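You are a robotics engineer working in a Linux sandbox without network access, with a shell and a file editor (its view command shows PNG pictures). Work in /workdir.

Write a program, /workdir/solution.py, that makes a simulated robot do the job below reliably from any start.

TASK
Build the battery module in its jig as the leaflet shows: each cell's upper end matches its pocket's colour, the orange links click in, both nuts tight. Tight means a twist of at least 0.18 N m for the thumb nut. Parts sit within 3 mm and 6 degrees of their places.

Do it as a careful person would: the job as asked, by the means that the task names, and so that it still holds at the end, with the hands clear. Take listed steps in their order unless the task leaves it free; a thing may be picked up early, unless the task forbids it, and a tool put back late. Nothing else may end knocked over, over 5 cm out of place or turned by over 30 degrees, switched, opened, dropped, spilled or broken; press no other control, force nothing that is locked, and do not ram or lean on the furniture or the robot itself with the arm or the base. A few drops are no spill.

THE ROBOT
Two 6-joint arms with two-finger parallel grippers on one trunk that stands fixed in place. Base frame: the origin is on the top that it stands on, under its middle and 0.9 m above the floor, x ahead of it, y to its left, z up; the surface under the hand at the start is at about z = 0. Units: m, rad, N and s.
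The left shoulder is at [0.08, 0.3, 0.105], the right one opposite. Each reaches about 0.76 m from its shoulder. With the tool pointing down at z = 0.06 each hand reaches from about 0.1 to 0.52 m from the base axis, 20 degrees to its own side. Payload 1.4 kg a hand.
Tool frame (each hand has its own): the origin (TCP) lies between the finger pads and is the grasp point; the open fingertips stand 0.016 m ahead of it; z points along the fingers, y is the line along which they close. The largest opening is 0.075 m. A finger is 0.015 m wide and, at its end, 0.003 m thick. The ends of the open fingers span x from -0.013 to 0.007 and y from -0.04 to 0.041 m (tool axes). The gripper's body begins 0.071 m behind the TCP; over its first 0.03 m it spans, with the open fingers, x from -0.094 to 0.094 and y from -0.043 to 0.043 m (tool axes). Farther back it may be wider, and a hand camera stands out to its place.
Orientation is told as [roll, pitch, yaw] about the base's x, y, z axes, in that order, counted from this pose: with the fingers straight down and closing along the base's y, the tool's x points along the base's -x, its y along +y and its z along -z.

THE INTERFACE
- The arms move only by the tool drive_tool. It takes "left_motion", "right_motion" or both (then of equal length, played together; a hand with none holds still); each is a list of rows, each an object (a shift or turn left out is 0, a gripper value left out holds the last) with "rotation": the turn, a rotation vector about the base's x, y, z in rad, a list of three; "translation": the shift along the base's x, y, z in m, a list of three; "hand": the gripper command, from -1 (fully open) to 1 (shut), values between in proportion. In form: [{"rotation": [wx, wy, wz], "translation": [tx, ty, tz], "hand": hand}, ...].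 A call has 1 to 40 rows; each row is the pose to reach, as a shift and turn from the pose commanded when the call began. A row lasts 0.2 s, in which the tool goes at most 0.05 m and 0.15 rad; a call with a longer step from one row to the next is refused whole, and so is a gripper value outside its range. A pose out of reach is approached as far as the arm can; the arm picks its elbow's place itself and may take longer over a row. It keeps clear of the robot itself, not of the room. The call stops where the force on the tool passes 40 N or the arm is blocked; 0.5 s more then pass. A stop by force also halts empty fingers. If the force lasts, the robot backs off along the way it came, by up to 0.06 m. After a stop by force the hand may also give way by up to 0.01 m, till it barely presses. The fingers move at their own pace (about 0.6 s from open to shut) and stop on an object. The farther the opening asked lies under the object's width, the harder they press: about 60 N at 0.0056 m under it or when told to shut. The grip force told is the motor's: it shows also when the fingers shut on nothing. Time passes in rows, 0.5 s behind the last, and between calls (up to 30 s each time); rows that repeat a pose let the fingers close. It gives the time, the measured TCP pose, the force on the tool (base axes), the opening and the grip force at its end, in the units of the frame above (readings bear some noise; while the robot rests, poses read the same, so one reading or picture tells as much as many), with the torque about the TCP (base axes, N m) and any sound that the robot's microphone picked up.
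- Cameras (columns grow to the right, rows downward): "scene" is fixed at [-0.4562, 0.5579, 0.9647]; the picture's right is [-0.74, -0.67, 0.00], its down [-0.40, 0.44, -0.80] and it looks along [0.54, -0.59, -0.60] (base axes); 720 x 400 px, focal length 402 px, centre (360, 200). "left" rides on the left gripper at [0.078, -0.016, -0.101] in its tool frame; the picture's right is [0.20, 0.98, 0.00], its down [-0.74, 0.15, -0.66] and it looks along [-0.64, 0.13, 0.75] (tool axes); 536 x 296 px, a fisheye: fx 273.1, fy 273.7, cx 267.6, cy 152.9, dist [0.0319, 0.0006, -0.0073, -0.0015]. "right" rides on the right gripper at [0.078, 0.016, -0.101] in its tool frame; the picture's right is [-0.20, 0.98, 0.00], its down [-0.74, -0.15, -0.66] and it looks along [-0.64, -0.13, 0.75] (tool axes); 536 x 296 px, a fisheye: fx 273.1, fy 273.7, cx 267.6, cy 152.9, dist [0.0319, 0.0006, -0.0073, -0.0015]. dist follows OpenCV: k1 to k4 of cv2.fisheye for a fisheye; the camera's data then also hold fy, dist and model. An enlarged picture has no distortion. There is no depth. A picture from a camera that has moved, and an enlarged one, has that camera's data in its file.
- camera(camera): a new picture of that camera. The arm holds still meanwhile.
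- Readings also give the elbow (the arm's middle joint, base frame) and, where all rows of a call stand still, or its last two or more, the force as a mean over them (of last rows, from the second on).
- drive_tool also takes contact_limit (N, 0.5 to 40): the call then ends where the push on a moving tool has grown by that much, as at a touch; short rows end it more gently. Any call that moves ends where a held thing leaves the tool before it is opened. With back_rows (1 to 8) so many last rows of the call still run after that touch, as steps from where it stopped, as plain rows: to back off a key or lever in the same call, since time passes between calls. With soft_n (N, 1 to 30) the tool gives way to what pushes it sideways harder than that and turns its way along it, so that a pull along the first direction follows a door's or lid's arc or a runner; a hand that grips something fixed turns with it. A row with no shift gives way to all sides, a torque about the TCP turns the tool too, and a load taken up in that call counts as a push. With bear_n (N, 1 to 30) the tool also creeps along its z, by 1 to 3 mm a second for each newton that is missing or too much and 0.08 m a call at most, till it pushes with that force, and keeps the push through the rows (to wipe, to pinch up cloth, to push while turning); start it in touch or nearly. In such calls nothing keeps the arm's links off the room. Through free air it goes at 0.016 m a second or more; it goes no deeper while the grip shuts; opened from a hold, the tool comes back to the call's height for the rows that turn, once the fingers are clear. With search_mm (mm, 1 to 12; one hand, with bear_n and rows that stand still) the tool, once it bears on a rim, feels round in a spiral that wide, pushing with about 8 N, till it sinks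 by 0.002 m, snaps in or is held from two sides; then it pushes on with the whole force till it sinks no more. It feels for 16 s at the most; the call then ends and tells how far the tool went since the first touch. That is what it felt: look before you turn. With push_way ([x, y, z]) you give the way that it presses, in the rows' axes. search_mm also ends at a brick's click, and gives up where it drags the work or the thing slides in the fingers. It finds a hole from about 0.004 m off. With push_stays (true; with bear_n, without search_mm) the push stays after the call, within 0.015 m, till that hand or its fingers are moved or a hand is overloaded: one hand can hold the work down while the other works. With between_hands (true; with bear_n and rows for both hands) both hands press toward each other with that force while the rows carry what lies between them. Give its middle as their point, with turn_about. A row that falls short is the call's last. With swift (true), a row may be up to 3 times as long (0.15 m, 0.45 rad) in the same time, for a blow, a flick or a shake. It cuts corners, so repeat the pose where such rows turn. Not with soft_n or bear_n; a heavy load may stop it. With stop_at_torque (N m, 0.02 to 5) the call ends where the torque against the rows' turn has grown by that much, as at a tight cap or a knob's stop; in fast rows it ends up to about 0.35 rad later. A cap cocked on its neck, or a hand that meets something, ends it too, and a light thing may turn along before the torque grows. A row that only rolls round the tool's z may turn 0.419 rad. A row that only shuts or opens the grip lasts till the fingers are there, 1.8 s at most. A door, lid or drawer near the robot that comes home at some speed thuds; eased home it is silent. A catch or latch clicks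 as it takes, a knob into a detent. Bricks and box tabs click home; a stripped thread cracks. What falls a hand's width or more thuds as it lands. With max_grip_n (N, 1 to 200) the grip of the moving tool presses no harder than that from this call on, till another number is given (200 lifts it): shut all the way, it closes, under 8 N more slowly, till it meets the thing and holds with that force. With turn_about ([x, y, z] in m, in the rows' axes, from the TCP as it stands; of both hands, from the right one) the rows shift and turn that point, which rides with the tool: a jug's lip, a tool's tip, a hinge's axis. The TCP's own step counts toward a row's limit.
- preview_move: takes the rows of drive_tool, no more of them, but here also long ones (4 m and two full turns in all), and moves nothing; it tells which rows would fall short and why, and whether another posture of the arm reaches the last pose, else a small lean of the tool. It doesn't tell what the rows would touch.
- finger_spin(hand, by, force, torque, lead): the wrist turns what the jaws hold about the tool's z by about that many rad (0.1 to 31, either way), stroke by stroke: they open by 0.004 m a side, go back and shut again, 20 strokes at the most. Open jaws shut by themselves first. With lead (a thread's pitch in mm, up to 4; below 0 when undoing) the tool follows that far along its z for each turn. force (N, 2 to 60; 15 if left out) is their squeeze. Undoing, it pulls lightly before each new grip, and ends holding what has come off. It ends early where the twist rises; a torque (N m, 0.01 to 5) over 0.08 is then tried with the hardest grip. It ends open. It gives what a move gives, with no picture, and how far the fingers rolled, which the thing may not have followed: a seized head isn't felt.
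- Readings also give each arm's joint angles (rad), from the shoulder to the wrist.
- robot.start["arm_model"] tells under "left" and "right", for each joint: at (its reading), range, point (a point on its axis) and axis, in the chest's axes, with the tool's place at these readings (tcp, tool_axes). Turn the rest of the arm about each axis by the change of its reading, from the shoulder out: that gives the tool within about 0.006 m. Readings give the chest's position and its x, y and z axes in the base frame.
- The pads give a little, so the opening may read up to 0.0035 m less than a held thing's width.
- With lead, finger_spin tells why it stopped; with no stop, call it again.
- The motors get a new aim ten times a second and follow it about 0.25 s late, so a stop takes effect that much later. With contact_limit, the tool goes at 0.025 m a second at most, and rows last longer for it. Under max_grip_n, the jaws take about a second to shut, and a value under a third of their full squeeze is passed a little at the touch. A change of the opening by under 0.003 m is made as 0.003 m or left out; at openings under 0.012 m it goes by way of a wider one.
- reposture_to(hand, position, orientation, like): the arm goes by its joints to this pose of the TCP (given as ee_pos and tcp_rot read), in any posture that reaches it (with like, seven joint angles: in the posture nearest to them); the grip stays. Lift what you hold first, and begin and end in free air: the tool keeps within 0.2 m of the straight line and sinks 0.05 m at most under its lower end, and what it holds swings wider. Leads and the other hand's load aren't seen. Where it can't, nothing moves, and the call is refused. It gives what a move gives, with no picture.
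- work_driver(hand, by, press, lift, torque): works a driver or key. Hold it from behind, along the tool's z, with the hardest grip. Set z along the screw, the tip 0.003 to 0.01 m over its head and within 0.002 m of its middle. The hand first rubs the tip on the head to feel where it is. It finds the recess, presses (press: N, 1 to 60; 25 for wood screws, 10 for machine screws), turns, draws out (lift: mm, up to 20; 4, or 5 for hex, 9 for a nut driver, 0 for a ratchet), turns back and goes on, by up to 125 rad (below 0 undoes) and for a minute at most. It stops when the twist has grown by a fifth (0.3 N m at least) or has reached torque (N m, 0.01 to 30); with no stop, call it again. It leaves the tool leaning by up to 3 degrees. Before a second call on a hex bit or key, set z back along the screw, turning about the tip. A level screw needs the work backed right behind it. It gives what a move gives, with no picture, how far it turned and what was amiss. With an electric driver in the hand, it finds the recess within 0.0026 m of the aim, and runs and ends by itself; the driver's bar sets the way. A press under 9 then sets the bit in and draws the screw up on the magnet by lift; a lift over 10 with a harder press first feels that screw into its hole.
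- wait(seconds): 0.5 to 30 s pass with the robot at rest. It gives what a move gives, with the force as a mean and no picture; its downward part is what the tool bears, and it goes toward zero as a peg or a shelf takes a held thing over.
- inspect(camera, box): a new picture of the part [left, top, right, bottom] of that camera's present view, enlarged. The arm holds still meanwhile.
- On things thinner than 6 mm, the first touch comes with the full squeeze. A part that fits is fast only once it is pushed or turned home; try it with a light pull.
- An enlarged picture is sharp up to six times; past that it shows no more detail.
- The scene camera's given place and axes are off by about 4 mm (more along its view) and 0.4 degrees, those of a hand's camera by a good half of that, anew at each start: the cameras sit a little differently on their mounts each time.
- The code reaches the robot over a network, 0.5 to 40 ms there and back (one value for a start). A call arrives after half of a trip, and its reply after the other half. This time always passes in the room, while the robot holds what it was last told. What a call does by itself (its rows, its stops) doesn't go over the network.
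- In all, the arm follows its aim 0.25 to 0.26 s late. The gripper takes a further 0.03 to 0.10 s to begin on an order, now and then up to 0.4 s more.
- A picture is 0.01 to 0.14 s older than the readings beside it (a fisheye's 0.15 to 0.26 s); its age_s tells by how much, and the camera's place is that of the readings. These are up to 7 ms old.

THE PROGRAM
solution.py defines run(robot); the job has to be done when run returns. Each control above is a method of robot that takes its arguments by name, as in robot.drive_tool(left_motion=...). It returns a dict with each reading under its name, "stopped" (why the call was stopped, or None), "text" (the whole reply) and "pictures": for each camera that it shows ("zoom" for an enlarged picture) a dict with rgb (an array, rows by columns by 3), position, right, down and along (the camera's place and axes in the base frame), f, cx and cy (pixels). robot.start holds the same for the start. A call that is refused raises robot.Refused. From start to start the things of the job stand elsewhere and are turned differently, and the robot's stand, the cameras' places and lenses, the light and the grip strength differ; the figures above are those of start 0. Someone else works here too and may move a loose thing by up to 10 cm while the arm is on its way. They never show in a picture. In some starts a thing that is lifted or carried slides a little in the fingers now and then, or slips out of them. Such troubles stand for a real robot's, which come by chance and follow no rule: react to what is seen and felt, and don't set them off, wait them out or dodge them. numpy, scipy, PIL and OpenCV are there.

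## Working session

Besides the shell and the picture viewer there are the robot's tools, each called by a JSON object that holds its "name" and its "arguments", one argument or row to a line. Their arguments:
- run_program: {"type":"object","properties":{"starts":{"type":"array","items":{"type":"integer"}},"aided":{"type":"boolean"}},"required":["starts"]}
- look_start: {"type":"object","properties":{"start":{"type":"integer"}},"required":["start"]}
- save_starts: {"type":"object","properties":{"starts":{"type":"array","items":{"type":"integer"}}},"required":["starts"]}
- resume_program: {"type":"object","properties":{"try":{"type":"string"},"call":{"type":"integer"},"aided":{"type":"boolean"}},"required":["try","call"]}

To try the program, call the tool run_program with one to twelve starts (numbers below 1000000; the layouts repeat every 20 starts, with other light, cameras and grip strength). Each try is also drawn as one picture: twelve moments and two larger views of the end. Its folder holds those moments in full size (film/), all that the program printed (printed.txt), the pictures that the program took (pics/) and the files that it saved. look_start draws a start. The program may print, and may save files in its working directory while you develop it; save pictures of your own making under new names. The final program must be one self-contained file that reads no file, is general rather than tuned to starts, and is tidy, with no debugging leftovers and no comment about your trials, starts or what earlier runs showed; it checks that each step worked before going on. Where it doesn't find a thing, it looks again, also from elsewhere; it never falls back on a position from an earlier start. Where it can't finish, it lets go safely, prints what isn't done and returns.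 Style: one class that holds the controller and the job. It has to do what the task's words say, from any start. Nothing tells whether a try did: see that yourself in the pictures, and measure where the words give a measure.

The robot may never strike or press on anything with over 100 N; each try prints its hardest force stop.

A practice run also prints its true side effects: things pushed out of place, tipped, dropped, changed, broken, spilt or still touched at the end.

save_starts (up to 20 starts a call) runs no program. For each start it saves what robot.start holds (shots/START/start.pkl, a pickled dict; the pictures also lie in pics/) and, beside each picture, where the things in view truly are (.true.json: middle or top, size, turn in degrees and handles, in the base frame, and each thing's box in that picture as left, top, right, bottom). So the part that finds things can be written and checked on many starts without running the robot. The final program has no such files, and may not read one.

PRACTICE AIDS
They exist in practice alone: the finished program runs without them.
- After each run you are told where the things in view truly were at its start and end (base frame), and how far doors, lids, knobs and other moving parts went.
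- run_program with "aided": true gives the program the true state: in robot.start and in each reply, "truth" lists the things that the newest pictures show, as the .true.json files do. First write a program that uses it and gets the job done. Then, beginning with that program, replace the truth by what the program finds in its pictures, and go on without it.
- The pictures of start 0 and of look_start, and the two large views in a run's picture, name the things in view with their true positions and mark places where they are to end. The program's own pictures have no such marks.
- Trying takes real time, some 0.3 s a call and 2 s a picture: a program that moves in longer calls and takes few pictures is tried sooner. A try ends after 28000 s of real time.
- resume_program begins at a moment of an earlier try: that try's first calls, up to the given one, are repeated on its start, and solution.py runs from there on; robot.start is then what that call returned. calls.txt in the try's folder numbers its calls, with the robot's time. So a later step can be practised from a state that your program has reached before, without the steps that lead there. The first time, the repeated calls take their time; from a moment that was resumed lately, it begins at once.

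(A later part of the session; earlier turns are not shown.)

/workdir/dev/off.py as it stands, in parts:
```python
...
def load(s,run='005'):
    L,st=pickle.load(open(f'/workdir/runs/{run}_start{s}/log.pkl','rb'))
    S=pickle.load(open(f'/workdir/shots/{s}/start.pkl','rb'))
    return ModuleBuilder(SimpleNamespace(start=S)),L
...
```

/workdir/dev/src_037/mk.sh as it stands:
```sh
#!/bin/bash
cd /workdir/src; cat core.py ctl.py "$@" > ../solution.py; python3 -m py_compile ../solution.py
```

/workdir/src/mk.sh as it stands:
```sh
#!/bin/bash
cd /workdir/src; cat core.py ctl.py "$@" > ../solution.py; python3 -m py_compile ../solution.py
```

{"name": "run_program", "arguments": {
  "starts": [141,146,149,152,153,154,155,156,157,158,159,160]
}}

```text
start 141: the program ran to its end; ended at 1525 s after 1043 calls; force stops 0; side effects: none; picture: runs/038_start141/film.png
truly, at the start (base frame, m): module cell middle [0.284, 0.401, 0.045], turned -90.0 degrees; module cell middle [0.284, 0.329, 0.045], turned -90.0 degrees; module cell middle [0.284, 0.365, 0.045], turned -90.0 degrees; module cell middle [0.284, 0.293, 0.045], turned -90.0 degrees; module cell middle [0.284, 0.257, 0.045], turned -90.0 degrees; module cell middle [0.328, 0.401, 0.045], turned -90.0 degrees; module cell middle [0.328, 0.329, 0.045], turned -90.0 degrees; module cell middle [0.328, 0.365, 0.045], turned -90.0 degrees; module cell middle [0.328, 0.293, 0.045], turned -90.0 degrees; module cell middle [0.328, 0.257, 0.045], turned -90.0 degrees; upper cell holder middle [0.356, 0.127, 0.018], turned -90.0 degrees; protection board middle [0.386, 0.329, 0.023], turned -90.0 degrees; module lid middle [0.382, -0.214, 0.026], turned -90.0 degrees; cell link middle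 [0.286, -0.132, 0.019], turned -90.0 degrees; cell link middle [0.286, -0.17, 0.019], turned -90.0 degrees; cell link middle [0.286, -0.208, 0.019], turned -90.0 degrees
truly, at the end (base frame, m): module cell middle [0.273, 0.155, 0.05], turned -90.0 degrees; module cell middle [0.272, 0.071, 0.05], turned -120.0 degrees; module cell middle [0.272, 0.098, 0.05], turned -45.0 degrees; module cell middle [0.239, 0.155, 0.05], turned -89.0 degrees; module cell middle [0.239, 0.071, 0.05], turned -30.0 degrees; module cell middle [0.273, 0.183, 0.05], turned -90.0 degrees; module cell middle [0.24, 0.183, 0.05], turned -90.0 degrees; module cell middle [0.272, 0.127, 0.05], turned -91.0 degrees; module cell middle [0.239, 0.127, 0.05], turned -89.0 degrees; module cell middle [0.24, 0.099, 0.05], turned -15.0 degrees; upper cell holder middle [0.256, 0.128, 0.08], turned -90.0 degrees; protection board middle [0.256, 0.127, 0.097], turned -90.0 degrees; module lid middle [0.256, 0.126, 0.099], turned -90.0 degrees; thumb nut middle [0.256, 0.045, 0.119], turned -74.0 degrees; thumb nut middle [0.256, 0.209, 0.119], turned 164.0 degrees; wheel hub bearing middle [0.32, -0.47, 0.041], slid to 0.0 (shut 0.0, open 0.007)
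truly, parts that move: wheel hub bearing slides from 0 (shut) to 7 (open) mm: 0 at the start, 0 to 0 on the way, 0 at the end
The module is built and both nuts are tight.

start 146: the program ran to its end; ended at 1479 s after 987 calls; force stops 0; side effects: none; picture: runs/038_start146/film.png
truly, at the start (base frame, m): module cell middle [0.284, 0.401, 0.045], turned -90.0 degrees; module cell middle [0.284, 0.329, 0.045], turned -90.0 degrees; module cell middle [0.284, 0.365, 0.045], turned -90.0 degrees; module cell middle [0.284, 0.293, 0.045], turned -90.0 degrees; module cell middle [0.284, 0.257, 0.045], turned -90.0 degrees; module cell middle [0.328, 0.401, 0.045], turned -90.0 degrees; module cell middle [0.328, 0.329, 0.045], turned -90.0 degrees; module cell middle [0.328, 0.365, 0.045], turned -90.0 degrees; module cell middle [0.328, 0.293, 0.045], turned -90.0 degrees; module cell middle [0.328, 0.257, 0.045], turned -90.0 degrees; upper cell holder middle [0.356, 0.127, 0.018], turned -90.0 degrees; protection board middle [0.386, 0.329, 0.023], turned -90.0 degrees; module lid middle [0.382, -0.214, 0.026], turned -90.0 degrees; cell link middle [0.286, -0.132, 0.019], turned -90.0 degrees; cell link middle [0.286, -0.17, 0.019], turned -90.0 degrees; cell link middle [0.286, -0.208, 0.019], turned -90.0 degrees
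truly, at the end (base frame, m): module cell middle [0.272, 0.155, 0.05], turned -92.0 degrees; module cell middle [0.272, 0.071, 0.05], turned -121.0 degrees; module cell middle [0.272, 0.098, 0.05], turned -47.0 degrees; module cell middle [0.24, 0.155, 0.05], turned -91.0 degrees; module cell middle [0.239, 0.071, 0.05], turned -90.0 degrees; module cell middle [0.273, 0.182, 0.05], turned -91.0 degrees; module cell middle [0.24, 0.183, 0.05], turned -91.0 degrees; module cell middle [0.273, 0.126, 0.05], turned -91.0 degrees; module cell middle [0.239, 0.126, 0.05], turned -90.0 degrees; module cell middle [0.239, 0.099, 0.05], turned -17.0 degrees; upper cell holder middle [0.256, 0.127, 0.08], turned -90.0 degrees; protection board middle [0.255, 0.128, 0.097], turned -90.0 degrees; module lid middle [0.256, 0.127, 0.099], turned -90.0 degrees; thumb nut middle [0.256, 0.045, 0.119], turned -180.0 degrees; thumb nut middle [0.256, 0.209, 0.119], turned -172.0 degrees; wheel hub bearing middle [0.32, -0.47, 0.041], slid to 0.0 (shut 0.0, open 0.007)
truly, parts that move: wheel hub bearing slides from 0 (shut) to 7 (open) mm: 0 at the start, 0 to 0 on the way, 0 at the end
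The module is built and both nuts are tight.

start 149: the program ran to its end; ended at 1488 s after 1001 calls; force stops 0; side effects: none; picture: runs/038_start149/film.png
truly, at the start (base frame, m): module cell middle [0.284, 0.401, 0.045], turned -90.0 degrees; module cell middle [0.284, 0.329, 0.045], turned -90.0 degrees; module cell middle [0.284, 0.365, 0.045], turned -90.0 degrees; module cell middle [0.284, 0.293, 0.045], turned -90.0 degrees; module cell middle [0.284, 0.257, 0.045], turned -90.0 degrees; module cell middle [0.328, 0.401, 0.045], turned -90.0 degrees; module cell middle [0.328, 0.329, 0.045], turned -90.0 degrees; module cell middle [0.328, 0.365, 0.045], turned -90.0 degrees; module cell middle [0.328, 0.293, 0.045], turned -90.0 degrees; module cell middle [0.328, 0.257, 0.045], turned -90.0 degrees; upper cell holder middle [0.356, 0.127, 0.018], turned -90.0 degrees; protection board middle [0.386, 0.329, 0.023], turned -90.0 degrees; module lid middle [0.382, -0.214, 0.026], turned -90.0 degrees; cell link middle [0.286, -0.132, 0.019], turned -90.0 degrees; cell link middle [0.286, -0.17, 0.019], turned -90.0 degrees; cell link middle [0.286, -0.208, 0.019], turned -90.0 degrees
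truly, at the end (base frame, m): module cell middle [0.273, 0.156, 0.05], turned -90.0 degrees; module cell middle [0.273, 0.071, 0.05], turned -123.0 degrees; module cell middle [0.272, 0.099, 0.05], turned -45.0 degrees; module cell middle [0.24, 0.155, 0.05], turned -87.0 degrees; module cell middle [0.24, 0.072, 0.05], turned -90.0 degrees; module cell middle [0.273, 0.183, 0.05], turned -90.0 degrees; module cell middle [0.24, 0.183, 0.05], turned -90.0 degrees; module cell middle [0.273, 0.128, 0.05], turned -90.0 degrees; module cell middle [0.24, 0.127, 0.05], turned -90.0 degrees; module cell middle [0.239, 0.1, 0.05], turned -15.0 degrees; upper cell holder middle [0.257, 0.128, 0.08], turned -90.0 degrees; protection board middle [0.255, 0.128, 0.097], turned -90.0 degrees; module lid middle [0.257, 0.128, 0.099], turned -90.0 degrees; thumb nut middle [0.256, 0.045, 0.119], turned 175.0 degrees; thumb nut middle [0.256, 0.209, 0.119], turned -176.0 degrees; wheel hub bearing middle [0.32, -0.47, 0.041], slid to 0.0 (shut 0.0, open 0.007)
truly, parts that move: wheel hub bearing slides from 0 (shut) to 7 (open) mm: 0 at the start, 0 to 0 on the way, 0 at the end
The module is built and both nuts are tight.

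start 152: the program ran to its end; ended at 1498 s after 1006 calls; force stops 0; side effects: none; picture: runs/038_start152/film.png
truly, at the start (base frame, m): module cell middle [0.284, 0.401, 0.045], turned -90.0 degrees; module cell middle [0.284, 0.329, 0.045], turned -90.0 degrees; module cell middle [0.284, 0.365, 0.045], turned -90.0 degrees; module cell middle [0.284, 0.293, 0.045], turned -90.0 degrees; module cell middle [0.284, 0.257, 0.045], turned -90.0 degrees; module cell middle [0.328, 0.401, 0.045], turned -90.0 degrees; module cell middle [0.328, 0.329, 0.045], turned -90.0 degrees; module cell middle [0.328, 0.365, 0.045], turned -90.0 degrees; module cell middle [0.328, 0.293, 0.045], turned -90.0 degrees; module cell middle [0.328, 0.257, 0.045], turned -90.0 degrees; upper cell holder middle [0.356, 0.127, 0.018], turned -90.0 degrees; protection board middle [0.386, 0.329, 0.023], turned -90.0 degrees; module lid middle [0.382, -0.214, 0.026], turned -90.0 degrees; cell link middle [0.286, -0.132, 0.019], turned -90.0 degrees; cell link middle [0.286, -0.17, 0.019], turned -90.0 degrees; cell link middle [0.286, -0.208, 0.019], turned -90.0 degrees
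truly, at the end (base frame, m): module cell middle [0.273, 0.155, 0.05], turned -90.0 degrees; module cell middle [0.273, 0.071, 0.05], turned -120.0 degrees; module cell middle [0.273, 0.099, 0.05], turned -45.0 degrees; module cell middle [0.24, 0.155, 0.05], turned -90.0 degrees; module cell middle [0.24, 0.071, 0.05], turned -88.0 degrees; module cell middle [0.273, 0.183, 0.05], turned -89.0 degrees; module cell middle [0.24, 0.183, 0.05], turned -90.0 degrees; module cell middle [0.273, 0.127, 0.05], turned -91.0 degrees; module cell middle [0.24, 0.127, 0.05], turned -90.0 degrees; module cell middle [0.24, 0.099, 0.05], turned 0.0 degrees; upper cell holder middle [0.256, 0.128, 0.08], turned -90.0 degrees; protection board middle [0.255, 0.128, 0.097], turned -90.0 degrees; module lid middle [0.256, 0.128, 0.099], turned -90.0 degrees; thumb nut middle [0.256, 0.045, 0.119], turned -71.0 degrees; thumb nut middle [0.256, 0.209, 0.119], turned -81.0 degrees; wheel hub bearing middle [0.32, -0.47, 0.041], slid to 0.0 (shut 0.0, open 0.007)
truly, parts that move: wheel hub bearing slides from 0 (shut) to 7 (open) mm: 0 at the start, 0 to 0 on the way, 0 at the end
The module is built and both nuts are tight.

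start 153: the program ran to its end; ended at 1496 s after 1008 calls; force stops 0; side effects: none; picture: runs/038_start153/film.png
truly, at the start (base frame, m): module cell middle [0.284, 0.401, 0.045], turned -90.0 degrees; module cell middle [0.284, 0.329, 0.045], turned -90.0 degrees; module cell middle [0.284, 0.365, 0.045], turned -90.0 degrees; module cell middle [0.284, 0.293, 0.045], turned -90.0 degrees; module cell middle [0.284, 0.257, 0.045], turned -90.0 degrees; module cell middle [0.328, 0.401, 0.045], turned -90.0 degrees; module cell middle [0.328, 0.329, 0.045], turned -90.0 degrees; module cell middle [0.328, 0.365, 0.045], turned -90.0 degrees; module cell middle [0.328, 0.293, 0.045], turned -90.0 degrees; module cell middle [0.328, 0.257, 0.045], turned -90.0 degrees; upper cell holder middle [0.356, 0.127, 0.018], turned -90.0 degrees; protection board middle [0.386, 0.329, 0.023], turned -90.0 degrees; module lid middle [0.382, -0.214, 0.026], turned -90.0 degrees; cell link middle [0.286, -0.132, 0.019], turned -90.0 degrees; cell link middle [0.286, -0.17, 0.019], turned -90.0 degrees; cell link middle [0.286, -0.208, 0.019], turned -90.0 degrees
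truly, at the end (base frame, m): module cell middle [0.273, 0.155, 0.05], turned -92.0 degrees; module cell middle [0.272, 0.071, 0.05], turned -120.0 degrees; module cell middle [0.273, 0.099, 0.05], turned -48.0 degrees; module cell middle [0.24, 0.155, 0.05], turned -101.0 degrees; module cell middle [0.239, 0.071, 0.05], turned -83.0 degrees; module cell middle [0.273, 0.183, 0.05], turned -89.0 degrees; module cell middle [0.24, 0.183, 0.05], turned -92.0 degrees; module cell middle [0.273, 0.127, 0.05], turned -93.0 degrees; module cell middle [0.239, 0.127, 0.05], turned -89.0 degrees; module cell middle [0.239, 0.099, 0.05], turned 0.0 degrees; upper cell holder middle [0.256, 0.127, 0.08], turned -91.0 degrees; protection board middle [0.256, 0.127, 0.097], turned -91.0 degrees; module lid middle [0.256, 0.127, 0.099], turned -91.0 degrees; thumb nut middle [0.256, 0.045, 0.119], turned -74.0 degrees; thumb nut middle [0.256, 0.209, 0.119], turned -81.0 degrees; wheel hub bearing middle [0.32, -0.47, 0.041], slid to 0.0 (shut 0.0, open 0.007)
truly, parts that move: wheel hub bearing slides from 0 (shut) to 7 (open) mm: 0 at the start, 0 to 0 on the way, 0 at the end
The module is built and both nuts are tight.

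start 154: the program ran to its end; ended at 679 s after 536 calls; force stops 0; side effects: none; picture: runs/038_start154/film.png
truly, at the start (base frame, m): module cell middle [0.284, 0.401, 0.045], turned -90.0 degrees; module cell middle [0.284, 0.329, 0.045], turned -90.0 degrees; module cell middle [0.284, 0.365, 0.045], turned -90.0 degrees; module cell middle [0.284, 0.293, 0.045], turned -90.0 degrees; module cell middle [0.284, 0.257, 0.045], turned -90.0 degrees; module cell middle [0.328, 0.401, 0.045], turned -90.0 degrees; module cell middle [0.328, 0.329, 0.045], turned -90.0 degrees; module cell middle [0.328, 0.365, 0.045], turned -90.0 degrees; module cell middle [0.328, 0.293, 0.045], turned -90.0 degrees; module cell middle [0.328, 0.257, 0.045], turned -90.0 degrees; upper cell holder middle [0.356, 0.127, 0.018], turned -90.0 degrees; protection board middle [0.386, 0.329, 0.023], turned -90.0 degrees; module lid middle [0.382, -0.214, 0.026], turned -90.0 degrees; cell link middle [0.286, -0.132, 0.019], turned -90.0 degrees; cell link middle [0.286, -0.17, 0.019], turned -90.0 degrees; cell link middle [0.286, -0.208, 0.019], turned -90.0 degrees
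truly, at the end (base frame, m): module cell middle [0.272, 0.155, 0.05], turned -91.0 degrees; module cell middle [0.273, 0.071, 0.05], turned -121.0 degrees; module cell middle [0.272, 0.1, 0.05], turned -43.0 degrees; module cell middle [0.239, 0.155, 0.05], turned -89.0 degrees; module cell middle [0.239, 0.071, 0.05], turned -32.0 degrees; module cell middle [0.273, 0.183, 0.05], turned -91.0 degrees; module cell middle [0.239, 0.183, 0.05], turned -92.0 degrees; module cell middle [0.273, 0.127, 0.05], turned -91.0 degrees; module cell middle [0.239, 0.127, 0.05], turned -90.0 degrees; module cell middle [0.239, 0.1, 0.05], turned -1.0 degrees; upper cell holder middle [0.256, 0.128, 0.08], turned -90.0 degrees; protection board middle [0.386, 0.329, 0.023], turned -90.0 degrees; module lid middle [0.382, -0.214, 0.026], turned -90.0 degrees; cell link middle [0.256, 0.072, 0.089], turned -88.0 degrees; cell link middle [0.256, 0.1, 0.089], turned -90.0 degrees; cell link middle [0.256, 0.128, 0.089], turned -90.0 degrees
Stopped, since the left hand does not come clear. Not done: links, board, lid, nuts.

start 155: the program ran to its end; ended at 1538 s after 1023 calls; force stops 0; side effects: none; picture: runs/038_start155/film.png
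truly, at the start (base frame, m): module cell middle [0.284, 0.401, 0.045], turned -90.0 degrees; module cell middle [0.284, 0.329, 0.045], turned -90.0 degrees; module cell middle [0.284, 0.365, 0.045], turned -90.0 degrees; module cell middle [0.284, 0.293, 0.045], turned -90.0 degrees; module cell middle [0.284, 0.257, 0.045], turned -90.0 degrees; module cell middle [0.328, 0.401, 0.045], turned -90.0 degrees; module cell middle [0.328, 0.329, 0.045], turned -90.0 degrees; module cell middle [0.328, 0.365, 0.045], turned -90.0 degrees; module cell middle [0.328, 0.293, 0.045], turned -90.0 degrees; module cell middle [0.328, 0.257, 0.045], turned -90.0 degrees; upper cell holder middle [0.356, 0.127, 0.018], turned -90.0 degrees; protection board middle [0.386, 0.329, 0.023], turned -90.0 degrees; module lid middle [0.382, -0.214, 0.026], turned -90.0 degrees; cell link middle [0.286, -0.132, 0.019], turned -90.0 degrees; cell link middle [0.286, -0.17, 0.019], turned -90.0 degrees; cell link middle [0.286, -0.208, 0.019], turned -90.0 degrees
truly, at the end (base frame, m): module cell middle [0.273, 0.156, 0.05], turned -90.0 degrees; module cell middle [0.273, 0.071, 0.05], turned -120.0 degrees; module cell middle [0.272, 0.1, 0.05], turned -45.0 degrees; module cell middle [0.24, 0.155, 0.05], turned -90.0 degrees; module cell middle [0.24, 0.071, 0.05], turned -87.0 degrees; module cell middle [0.273, 0.183, 0.05], turned -90.0 degrees; module cell middle [0.24, 0.183, 0.05], turned -91.0 degrees; module cell middle [0.273, 0.128, 0.05], turned -90.0 degrees; module cell middle [0.239, 0.128, 0.05], turned -90.0 degrees; module cell middle [0.239, 0.099, 0.05], turned -2.0 degrees; upper cell holder middle [0.256, 0.128, 0.08], turned -91.0 degrees; protection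 board middle [0.256, 0.128, 0.097], turned -90.0 degrees; module lid middle [0.256, 0.128, 0.099], turned -90.0 degrees; thumb nut middle [0.256, 0.045, 0.119], turned -86.0 degrees; thumb nut middle [0.256, 0.209, 0.119], turned -82.0 degrees; wheel hub bearing middle [0.32, -0.47, 0.041], slid to 0.0 (shut 0.0, open 0.007)
truly, parts that move: wheel hub bearing slides from 0 (shut) to 7 (open) mm: 0 at the start, 0 to 0 on the way, 0 at the end
The module is built and both nuts are tight.

start 156: the program ran to its end; ended at 1750 s after 1253 calls; force stops 0; side effects: none; picture: runs/038_start156/film.png
truly, at the start (base frame, m): module cell middle [0.284, 0.401, 0.045], turned -90.0 degrees; module cell middle [0.284, 0.329, 0.045], turned -90.0 degrees; module cell middle [0.284, 0.365, 0.045], turned -90.0 degrees; module cell middle [0.284, 0.293, 0.045], turned -90.0 degrees; module cell middle [0.284, 0.257, 0.045], turned -90.0 degrees; module cell middle [0.328, 0.401, 0.045], turned -90.0 degrees; module cell middle [0.328, 0.329, 0.045], turned -90.0 degrees; module cell middle [0.328, 0.365, 0.045], turned -90.0 degrees; module cell middle [0.328, 0.293, 0.045], turned -90.0 degrees; module cell middle [0.328, 0.257, 0.045], turned -90.0 degrees; upper cell holder middle [0.356, 0.127, 0.018], turned -90.0 degrees; protection board middle [0.386, 0.329, 0.023], turned -90.0 degrees; module lid middle [0.382, -0.214, 0.026], turned -90.0 degrees; cell link middle [0.286, -0.132, 0.019], turned -90.0 degrees; cell link middle [0.286, -0.17, 0.019], turned -90.0 degrees; cell link middle [0.286, -0.208, 0.019], turned -90.0 degrees
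truly, at the end (base frame, m): module cell middle [0.273, 0.155, 0.05], turned -91.0 degrees; module cell middle [0.273, 0.071, 0.05], turned -121.0 degrees; module cell middle [0.273, 0.099, 0.05], turned -48.0 degrees; module cell middle [0.24, 0.154, 0.05], turned -91.0 degrees; module cell middle [0.24, 0.071, 0.05], turned -30.0 degrees; module cell middle [0.273, 0.182, 0.05], turned -90.0 degrees; module cell middle [0.24, 0.182, 0.05], turned -91.0 degrees; module cell middle [0.273, 0.127, 0.05], turned -91.0 degrees; module cell middle [0.24, 0.126, 0.05], turned -92.0 degrees; module cell middle [0.24, 0.099, 0.05], turned -167.0 degrees; upper cell holder middle [0.256, 0.126, 0.08], turned -90.0 degrees; protection board middle [0.256, 0.128, 0.097], turned -90.0 degrees; module lid middle [0.256, 0.126, 0.099], turned -90.0 degrees; thumb nut middle [0.256, 0.045, 0.119], turned 170.0 degrees; thumb nut middle [0.256, 0.208, 0.119], turned -93.0 degrees; wheel hub bearing middle [0.32, -0.47, 0.041], slid to 0.0 (shut 0.0, open 0.007)
truly, parts that move: wheel hub bearing slides from 0 (shut) to 7 (open) mm: 0 at the start, 0 to 0 on the way, 0 at the end
Stopped, since no thumb nut could be taken. Not done: nuts.

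start 157: the program ran to its end; ended at 1524 s after 1035 calls; force stops 0; side effects: none; picture: runs/038_start157/film.png
truly, at the start (base frame, m): module cell middle [0.284, 0.401, 0.045], turned -90.0 degrees; module cell middle [0.284, 0.329, 0.045], turned -90.0 degrees; module cell middle [0.284, 0.365, 0.045], turned -90.0 degrees; module cell middle [0.284, 0.293, 0.045], turned -90.0 degrees; module cell middle [0.284, 0.257, 0.045], turned -90.0 degrees; module cell middle [0.328, 0.401, 0.045], turned -90.0 degrees; module cell middle [0.328, 0.329, 0.045], turned -90.0 degrees; module cell middle [0.328, 0.365, 0.045], turned -90.0 degrees; module cell middle [0.328, 0.293, 0.045], turned -90.0 degrees; module cell middle [0.328, 0.257, 0.045], turned -90.0 degrees; upper cell holder middle [0.356, 0.127, 0.018], turned -90.0 degrees; protection board middle [0.386, 0.329, 0.023], turned -90.0 degrees; module lid middle [0.382, -0.214, 0.026], turned -90.0 degrees; cell link middle [0.286, -0.132, 0.019], turned -90.0 degrees; cell link middle [0.286, -0.17, 0.019], turned -90.0 degrees; cell link middle [0.286, -0.208, 0.019], turned -90.0 degrees
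truly, at the end (base frame, m): module cell middle [0.273, 0.155, 0.05], turned -89.0 degrees; module cell middle [0.272, 0.071, 0.05], turned -120.0 degrees; module cell middle [0.273, 0.099, 0.05], turned -43.0 degrees; module cell middle [0.24, 0.155, 0.05], turned -89.0 degrees; module cell middle [0.239, 0.071, 0.05], turned -90.0 degrees; module cell middle [0.272, 0.183, 0.05], turned -87.0 degrees; module cell middle [0.24, 0.183, 0.05], turned -90.0 degrees; module cell middle [0.273, 0.127, 0.05], turned -89.0 degrees; module cell middle [0.239, 0.127, 0.05], turned -89.0 degrees; module cell middle [0.239, 0.099, 0.05], turned 0.0 degrees; upper cell holder middle [0.255, 0.127, 0.08], turned -90.0 degrees; protection board middle [0.255, 0.127, 0.097], turned -90.0 degrees; module lid middle [0.255, 0.127, 0.099], turned -90.0 degrees; thumb nut middle [0.256, 0.045, 0.119], turned -86.0 degrees; thumb nut middle [0.256, 0.209, 0.119], turned -83.0 degrees; wheel hub bearing middle [0.32, -0.47, 0.041], slid to 0.0 (shut 0.0, open 0.007)
truly, parts that move: wheel hub bearing slides from 0 (shut) to 7 (open) mm: 0 at the start, 0 to 0 on the way, 0 at the end
The module is built and both nuts are tight.

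start 158: the program ran to its end; ended at 1508 s after 999 calls; force stops 0; side effects: none; picture: runs/038_start158/film.png
truly, at the start (base frame, m): module cell middle [0.284, 0.401, 0.045], turned -90.0 degrees; module cell middle [0.284, 0.329, 0.045], turned -90.0 degrees; module cell middle [0.284, 0.365, 0.045], turned -90.0 degrees; module cell middle [0.284, 0.293, 0.045], turned -90.0 degrees; module cell middle [0.284, 0.257, 0.045], turned -90.0 degrees; module cell middle [0.328, 0.401, 0.045], turned -90.0 degrees; module cell middle [0.328, 0.329, 0.045], turned -90.0 degrees; module cell middle [0.328, 0.365, 0.045], turned -90.0 degrees; module cell middle [0.328, 0.293, 0.045], turned -90.0 degrees; module cell middle [0.328, 0.257, 0.045], turned -90.0 degrees; upper cell holder middle [0.356, 0.127, 0.018], turned -90.0 degrees; protection board middle [0.386, 0.329, 0.023], turned -90.0 degrees; module lid middle [0.382, -0.214, 0.026], turned -90.0 degrees; cell link middle [0.286, -0.132, 0.019], turned -90.0 degrees; cell link middle [0.286, -0.17, 0.019], turned -90.0 degrees; cell link middle [0.286, -0.208, 0.019], turned -90.0 degrees
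truly, at the end (base frame, m): module cell middle [0.273, 0.155, 0.05], turned -90.0 degrees; module cell middle [0.273, 0.072, 0.05], turned -120.0 degrees; module cell middle [0.272, 0.1, 0.05], turned -45.0 degrees; module cell middle [0.24, 0.156, 0.05], turned -91.0 degrees; module cell middle [0.239, 0.071, 0.05], turned -89.0 degrees; module cell middle [0.273, 0.183, 0.05], turned -90.0 degrees; module cell middle [0.24, 0.184, 0.05], turned -90.0 degrees; module cell middle [0.273, 0.127, 0.05], turned -91.0 degrees; module cell middle [0.24, 0.128, 0.05], turned -90.0 degrees; module cell middle [0.24, 0.099, 0.05], turned -74.0 degrees; upper cell holder middle [0.256, 0.128, 0.08], turned -91.0 degrees; protection board middle [0.255, 0.128, 0.097], turned -90.0 degrees; module lid middle [0.256, 0.128, 0.099], turned -90.0 degrees; thumb nut middle [0.256, 0.045, 0.119], turned -75.0 degrees; thumb nut middle [0.256, 0.209, 0.119], turned -71.0 degrees; wheel hub bearing middle [0.32, -0.47, 0.041], slid to 0.0 (shut 0.0, open 0.007)
truly, parts that move: wheel hub bearing slides from 0 (shut) to 7 (open) mm: 0 at the start, 0 to 0 on the way, 0 at the end
The module is built and both nuts are tight.

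start 159: the program ran to its end; ended at 485 s after 381 calls; force stops 0; side effects: none; picture: runs/038_start159/film.png
truly, at the start (base frame, m): module cell middle [0.284, 0.401, 0.045], turned -90.0 degrees; module cell middle [0.284, 0.329, 0.045], turned -90.0 degrees; module cell middle [0.284, 0.365, 0.045], turned -90.0 degrees; module cell middle [0.284, 0.293, 0.045], turned -90.0 degrees; module cell middle [0.284, 0.257, 0.045], turned -90.0 degrees; module cell middle [0.328, 0.401, 0.045], turned -90.0 degrees; module cell middle [0.328, 0.329, 0.045], turned -90.0 degrees; module cell middle [0.328, 0.365, 0.045], turned -90.0 degrees; module cell middle [0.328, 0.293, 0.045], turned -90.0 degrees; module cell middle [0.328, 0.257, 0.045], turned -90.0 degrees; upper cell holder middle [0.356, 0.127, 0.018], turned -90.0 degrees; protection board middle [0.386, 0.329, 0.023], turned -90.0 degrees; module lid middle [0.382, -0.214, 0.026], turned -90.0 degrees; cell link middle [0.286, -0.132, 0.019], turned -90.0 degrees; cell link middle [0.286, -0.17, 0.019], turned -90.0 degrees; cell link middle [0.286, -0.208, 0.019], turned -90.0 degrees
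truly, at the end (base frame, m): module cell middle [0.273, 0.154, 0.05], turned -90.0 degrees; module cell middle [0.273, 0.071, 0.05], turned -120.0 degrees; module cell middle [0.273, 0.099, 0.05], turned -45.0 degrees; module cell middle [0.24, 0.155, 0.05], turned -90.0 degrees; module cell middle [0.24, 0.071, 0.05], turned -30.0 degrees; module cell middle [0.273, 0.183, 0.05], turned -91.0 degrees; module cell middle [0.24, 0.183, 0.05], turned -90.0 degrees; module cell middle [0.273, 0.127, 0.05], turned -90.0 degrees; module cell middle [0.24, 0.127, 0.05], turned -90.0 degrees; module cell middle [0.24, 0.099, 0.05], turned -1.0 degrees; upper cell holder middle [0.256, 0.127, 0.08], turned -90.0 degrees; protection board middle [0.386, 0.329, 0.023], turned -90.0 degrees; module lid middle [0.382, -0.214, 0.026], turned -90.0 degrees; cell link middle [0.282, -0.097, 0.019], turned -143.0 degrees; cell link middle [0.286, -0.17, 0.019], turned -90.0 degrees; cell link middle [0.286, -0.208, 0.019], turned -90.0 degrees
Stopped, since the left hand does not come clear. Not done: links, board, lid, nuts.

start 160: the program ran to its end; ended at 1495 s after 1009 calls; force stops 0; side effects: none; picture: runs/038_start160/film.png
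truly, at the start (base frame, m): module cell middle [0.284, 0.401, 0.045], turned -90.0 degrees; module cell middle [0.284, 0.329, 0.045], turned -90.0 degrees; module cell middle [0.284, 0.365, 0.045], turned -90.0 degrees; module cell middle [0.284, 0.293, 0.045], turned -90.0 degrees; module cell middle [0.284, 0.257, 0.045], turned -90.0 degrees; module cell middle [0.328, 0.401, 0.045], turned -90.0 degrees; module cell middle [0.328, 0.329, 0.045], turned -90.0 degrees; module cell middle [0.328, 0.365, 0.045], turned -90.0 degrees; module cell middle [0.328, 0.293, 0.045], turned -90.0 degrees; module cell middle [0.328, 0.257, 0.045], turned -90.0 degrees; upper cell holder middle [0.356, 0.127, 0.018], turned -90.0 degrees; protection board middle [0.386, 0.329, 0.023], turned -90.0 degrees; module lid middle [0.382, -0.214, 0.026], turned -90.0 degrees; cell link middle [0.286, -0.132, 0.019], turned -90.0 degrees; cell link middle [0.286, -0.17, 0.019], turned -90.0 degrees; cell link middle [0.286, -0.208, 0.019], turned -90.0 degrees
truly, at the end (base frame, m): module cell middle [0.273, 0.155, 0.05], turned -90.0 degrees; module cell middle [0.273, 0.072, 0.05], turned -120.0 degrees; module cell middle [0.273, 0.1, 0.05], turned -43.0 degrees; module cell middle [0.24, 0.156, 0.05], turned -90.0 degrees; module cell middle [0.24, 0.072, 0.05], turned -92.0 degrees; module cell middle [0.272, 0.183, 0.05], turned -90.0 degrees; module cell middle [0.24, 0.183, 0.05], turned -91.0 degrees; module cell middle [0.273, 0.127, 0.05], turned -90.0 degrees; module cell middle [0.24, 0.128, 0.05], turned -91.0 degrees; module cell middle [0.24, 0.1, 0.05], turned 2.0 degrees; upper cell holder middle [0.256, 0.128, 0.08], turned -90.0 degrees; protection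 board middle [0.256, 0.128, 0.097], turned -90.0 degrees; module lid middle [0.256, 0.128, 0.099], turned -90.0 degrees; thumb nut middle [0.256, 0.045, 0.119], turned -180.0 degrees; thumb nut middle [0.256, 0.209, 0.119], turned -173.0 degrees; wheel hub bearing middle [0.32, -0.47, 0.041], slid to 0.0 (shut 0.0, open 0.007)
truly, parts that move: wheel hub bearing slides from 0 (shut) to 7 (open) mm: 0 at the start, 0 to 0 on the way, 0 at the end
The module is built and both nuts are tight.
```

```bash
cd /workdir; ls runs/038_start154 runs/038_start154/pics | head -20; tail -22 runs/038_start154/calls.txt | cut -c1-400; echo; tail -22 runs/038_start159/calls.txt | cut -c1-400
```

```text
runs/038_start154:
calls.txt
film
film.png
pics
printed.txt
solution.py

runs/038_start154/pics:
000_left.json
000_left.png
000_right.json
000_right.png
000_scene.json
000_scene.png
003_zoom.json
003_zoom.png
007_zoom.json
007_zoom.png
009_zoom.json
515 646.4 s drive_tool
516 647.9 s drive_tool
517 649.4 s drive_tool
518 650.7 s drive_tool
519 653.1 s drive_tool
520 653.1 s inspect
521 654.7 s drive_tool
522 656.6 s drive_tool
523 656.6 s inspect
524 657.8 s drive_tool
525 659.5 s drive_tool
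526 660.9 s drive_tool
527 664.0 s drive_tool
528 668.4 s drive_tool
529 668.4 s inspect
530 669.9 s drive_tool
531 670.6 s drive_tool
532 671.4 s drive_tool
533 672.1 s drive_tool
534 672.8 s drive_tool
535 674.1 s drive_tool
536 678.5 s drive_tool

360 443.1 s drive_tool
361 444.6 s drive_tool
362 447.7 s drive_tool
363 451.9 s drive_tool
364 451.9 s inspect
365 454.4 s drive_tool
366 455.4 s drive_tool
367 455.4 s inspect
368 458.2 s drive_tool
369 462.5 s drive_tool
370 465.6 s drive_tool
371 465.7 s inspect
372 469.6 s drive_tool
373 474.2 s drive_tool
374 474.2 s inspect
375 476.1 s drive_tool
376 476.9 s drive_tool
377 477.6 s drive_tool
378 478.4 s drive_tool
379 479.1 s drive_tool
380 480.3 s drive_tool
381 484.8 s drive_tool
```

View /workdir/runs/038_start154/film.png

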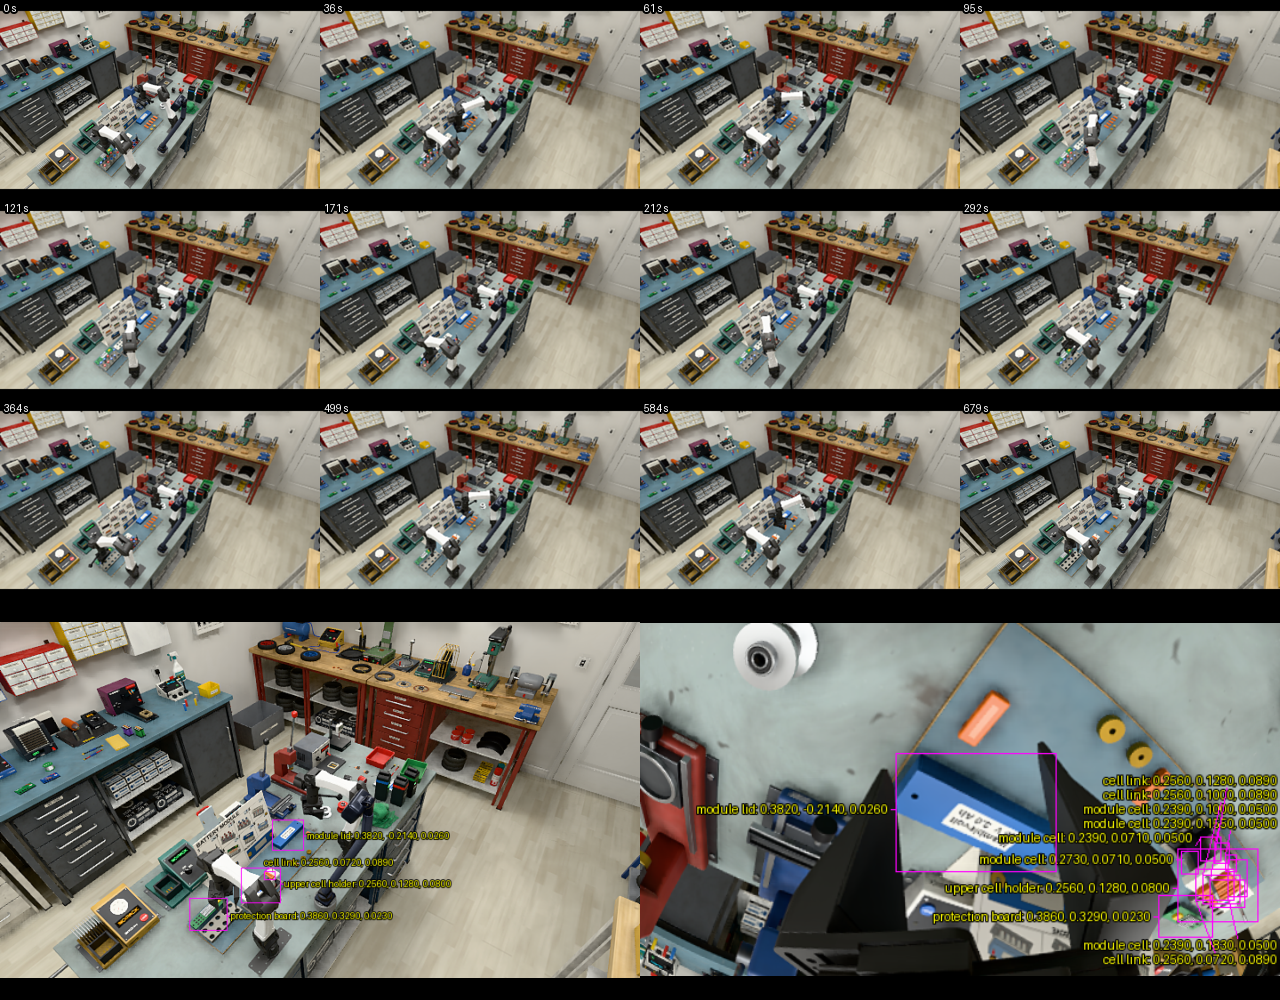

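```bash
cd /workdir; python3 - <<'E'
import cv2,json,numpy as np,glob
rows=[]
for run,n in (('038_start154',4),('038_start159',4)):
    fs=sorted(glob.glob(f'runs/{run}/pics/*_zoom.png'))[-n:]
    ims=[]
    for f in fs:
        j=json.load(open(f[:-3]+'json'));print(f,{k:np.round(v,3).tolist() for k,v in j.items() if k in('position','along','right')})
        ims.append(cv2.resize(cv2.imread(f),(480,243)))
    rows.append(np.hstack(ims))
cv2.imwrite('/tmp/m.png',np.vstack(rows))
E
cat runs/038_start159/pics/374_zoom.json
```

```text
runs/038_start154/pics/564_zoom.png {'position': [0.275, -0.327, 0.132], 'right': [-0.979, 0.2, 0.029], 'along': [0.11, 0.651, -0.751]}
runs/038_start154/pics/571_zoom.png {'position': [0.234, -0.168, 0.203], 'right': [-0.98, 0.198, 0.03], 'along': [0.104, 0.636, -0.765]}
runs/038_start154/pics/574_zoom.png {'position': [0.233, -0.17, 0.131], 'right': [-0.98, 0.196, 0.032], 'along': [0.106, 0.654, -0.748]}
runs/038_start154/pics/580_zoom.png {'position': [0.222, 0.003, 0.205], 'right': [0.979, 0.204, -0.007], 'along': [0.141, -0.701, -0.699]}
runs/038_start159/pics/407_zoom.png {'position': [0.296, -0.008, 0.245], 'right': [0.659, -0.752, 0.028], 'along': [-0.495, -0.462, -0.736]}
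runs/038_start159/pics/410_zoom.png {'position': [0.298, -0.021, 0.15], 'right': [0.651, -0.759, -0.032], 'along': [-0.517, -0.411, -0.751]}
runs/038_start159/pics/414_zoom.png {'position': [0.224, -0.158, 0.267], 'right': [-0.954, 0.298, 0.01], 'along': [0.193, 0.643, -0.741]}
runs/038_start159/pics/418_zoom.png {'position': [0.337, -0.03, 0.196], 'right': [0.751, -0.66, 0.013], 'along': [-0.437, -0.511, -0.74]}
{"position": [0.2462, 0.2066, 0.2393], "right": [0.9811, 0.1908, -0.032], "down": [0.1669, -0.7509, 0.639], "along": [0.0979, -0.6324, -0.7685], "f": 340.9, "cx": 266.9, "cy": 377.5, "age_s": 0.18}
```

View /tmp/m.png

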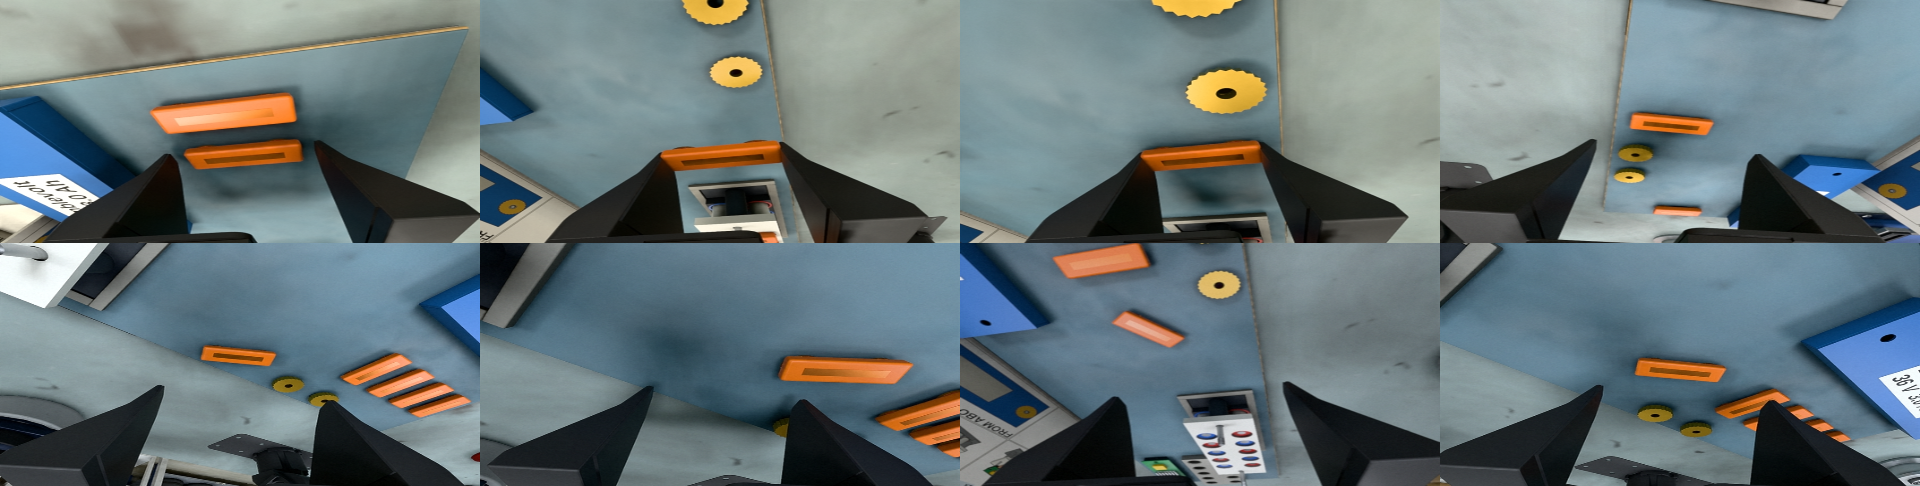

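```bash
cd /workdir/src; cp ../solution.py ../dev/clean_038.py; diff ../dev/src_036/job.py job.py; cat x2.py; ./mk.sh job.py devtail.py x2.py; python3 - <<'E'
import cv2,json,numpy as np,glob
fs=sorted(glob.glob('/workdir/runs/038_start156/pics/*_zoom.png'),key=lambda f:int(f.split('/')[-1].split('_')[0]))
print(len(fs))
for f in fs[-110:]:
    j=json.load(open(f[:-3]+'json'));print(f.split('/')[-1][:4],np.round(np.array(j['position'])*1000).astype(int).tolist(),end=' | ')
E
```

```text
def run(robot):
    devrun(robot,full)
300
953_ [201, -257, 128] | 960_ [185, -75, 231] | 963_ [184, -75, 129] | 969_ [184, -25, 230] | 974_ [322, -6, 150] | 977_ [322, -5, 132] | 984_ [266, -115, 268] | 986_ [272, -152, 268] | 989_ [275, -196, 132] | 992_ [288, -139, 265] | 995_ [309, 0, 205] | 999_ [273, -151, 266] | 1001 [268, -157, 148] | 1005 [271, -151, 140] | 1007 [274, -150, 124] | 1014 [158, -66, 228] | 1018 [155, -68, 130] | 1024 [296, -15, 269] | 1026 [170, -14, 230] | 1028 [173, -18, 149] | 1032 [173, -12, 128] | 1040 [187, 250, 254] | 1042 [188, 250, 248] | 1047 [188, 248, 239] | 1049 [189, 248, 237] | 1052 [188, 250, 265] | 1054 [204, 141, 287] | 1055 [204, 142, 287] | 1059 [234, 170, 269] | 1062 [256, 280, 267] | 1064 [188, 209, 267] | 1067 [237, 283, 274] | 1070 [234, 284, 278] | 1071 [234, 284, 278] | 1074 [233, 276, 273] | 1077 [235, 272, 253] | 1080 [238, 276, 235] | 1087 [166, -99, 233] | 1090 [166, -103, 136] | 1095 [171, -94, 258] | 1097 [169, -13, 231] | 1100 [170, -17, 149] | 1102 [166, -19, 130] | 1110 [189, 252, 256] | 1113 [189, 252, 246] | 1118 [188, 250, 239] | 1120 [188, 250, 237] | 1123 [189, 250, 267] | 1126 [172, 224, 283] | 1127 [172, 224, 283] | 1130 [204, 220, 262] | 1133 [203, 217, 246] | 1137 [187, 217, 235] | 1145 [322, 3, 248] | 1148 [317, -2, 138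] | 1153 [182, -25, 229] | 1157 [321, -2, 148] | 1160 [321, -2, 130] | 1169 [188, 250, 256] | 1174 [187, 250, 247] | 1178 [189, 249, 239] | 1180 [189, 248, 237] | 1183 [188, 248, 266] | 1185 [263, 287, 285] | 1186 [263, 287, 285] | 1188 [260, 253, 265] | 1190 [258, 256, 248] | 1197 [250, 274, 267] | 1199 [185, 203, 268] | 1202 [178, 193, 274] | 1204 [263, 132, 288] | 1205 [263, 132, 288] | 1207 [250, 115, 259] | 1210 [250, 280, 267] | 1212 [182, 210, 268] | 1214 [264, 132, 288] | 1215 [264, 132, 288] | 1218 [263, 152, 269] | 1220 [262, 154, 252] | 1224 [257, 154, 242] | 1227 [252, 282, 267] | 1229 [182, 213, 268] | 1231 [235, 287, 279] | 1232 [235, 287, 279] | 1235 [231, 292, 264] | 1237 [236, 282, 249] | 1239 [228, 285, 228] | 1246 [171, -98, 236] | 1249 [173, -102, 138] | 1254 [173, -93, 260] | 1256 [168, -12, 230] | 1260 [223, -133, 265] | 1262 [223, -172, 132] | 1265 [224, -157, 120] | 1268 [223, -150, 102] | 1273 [131, -74, 223] | 1276 [130, -73, 107] | 1282 [290, -13, 269] | 1284 [167, -16, 229] | 1288 [170, -19, 147] | 1291 [169, -18, 130] | 1298 [188, 252, 255] | 1301 [189, 252, 247] | 1306 [188, 252, 237] | 1308 [189, 251, 235] | 1311 [188, 251, 263] | 1313 [182, 165, 286] | 1316 [220, 177, 262] | 1319 [259, 281, 266] | 1321 [194, 210, 267] | diff: ../dev/src_036/job.py: No such file or directory
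```

```bash
cd /workdir; cat > dev/pics.py <<'E'
import cv2,sys,glob,numpy as np
run,cols,w=sys.argv[1],int(sys.argv[2]),int(sys.argv[3]);ims=[]
for n in sys.argv[4:]:
    im=cv2.imread(glob.glob(f'/workdir/runs/{run}*/pics/{int(n):03d}_zoom.png')[0]);im=cv2.resize(im,(w,int(w*im.shape[0]/im.shape[1])),interpolation=cv2.INTER_AREA)
    cv2.putText(im,n,(4,16),0,.6,(0,255,0),2);ims.append(im)
ims+=[0*ims[0]]*(-len(ims)%cols)
cv2.imwrite('/tmp/m.png',np.vstack([np.hstack(ims[i:i+cols]) for i in range(0,len(ims),cols)]))
E
python3 dev/pics.py 038_start156 3 620 1032 1040 1047 1049 1052 1054 1120 1123 1183; ls dev/src_036 dev/src_033
```

```text
dev/src_033:
core.py
ctl.py
devtail.py
drop.py
job.py
mk.sh
tail.py
x1.py
x2.py
x3.py
x4.py
x5.py

dev/src_036:
```

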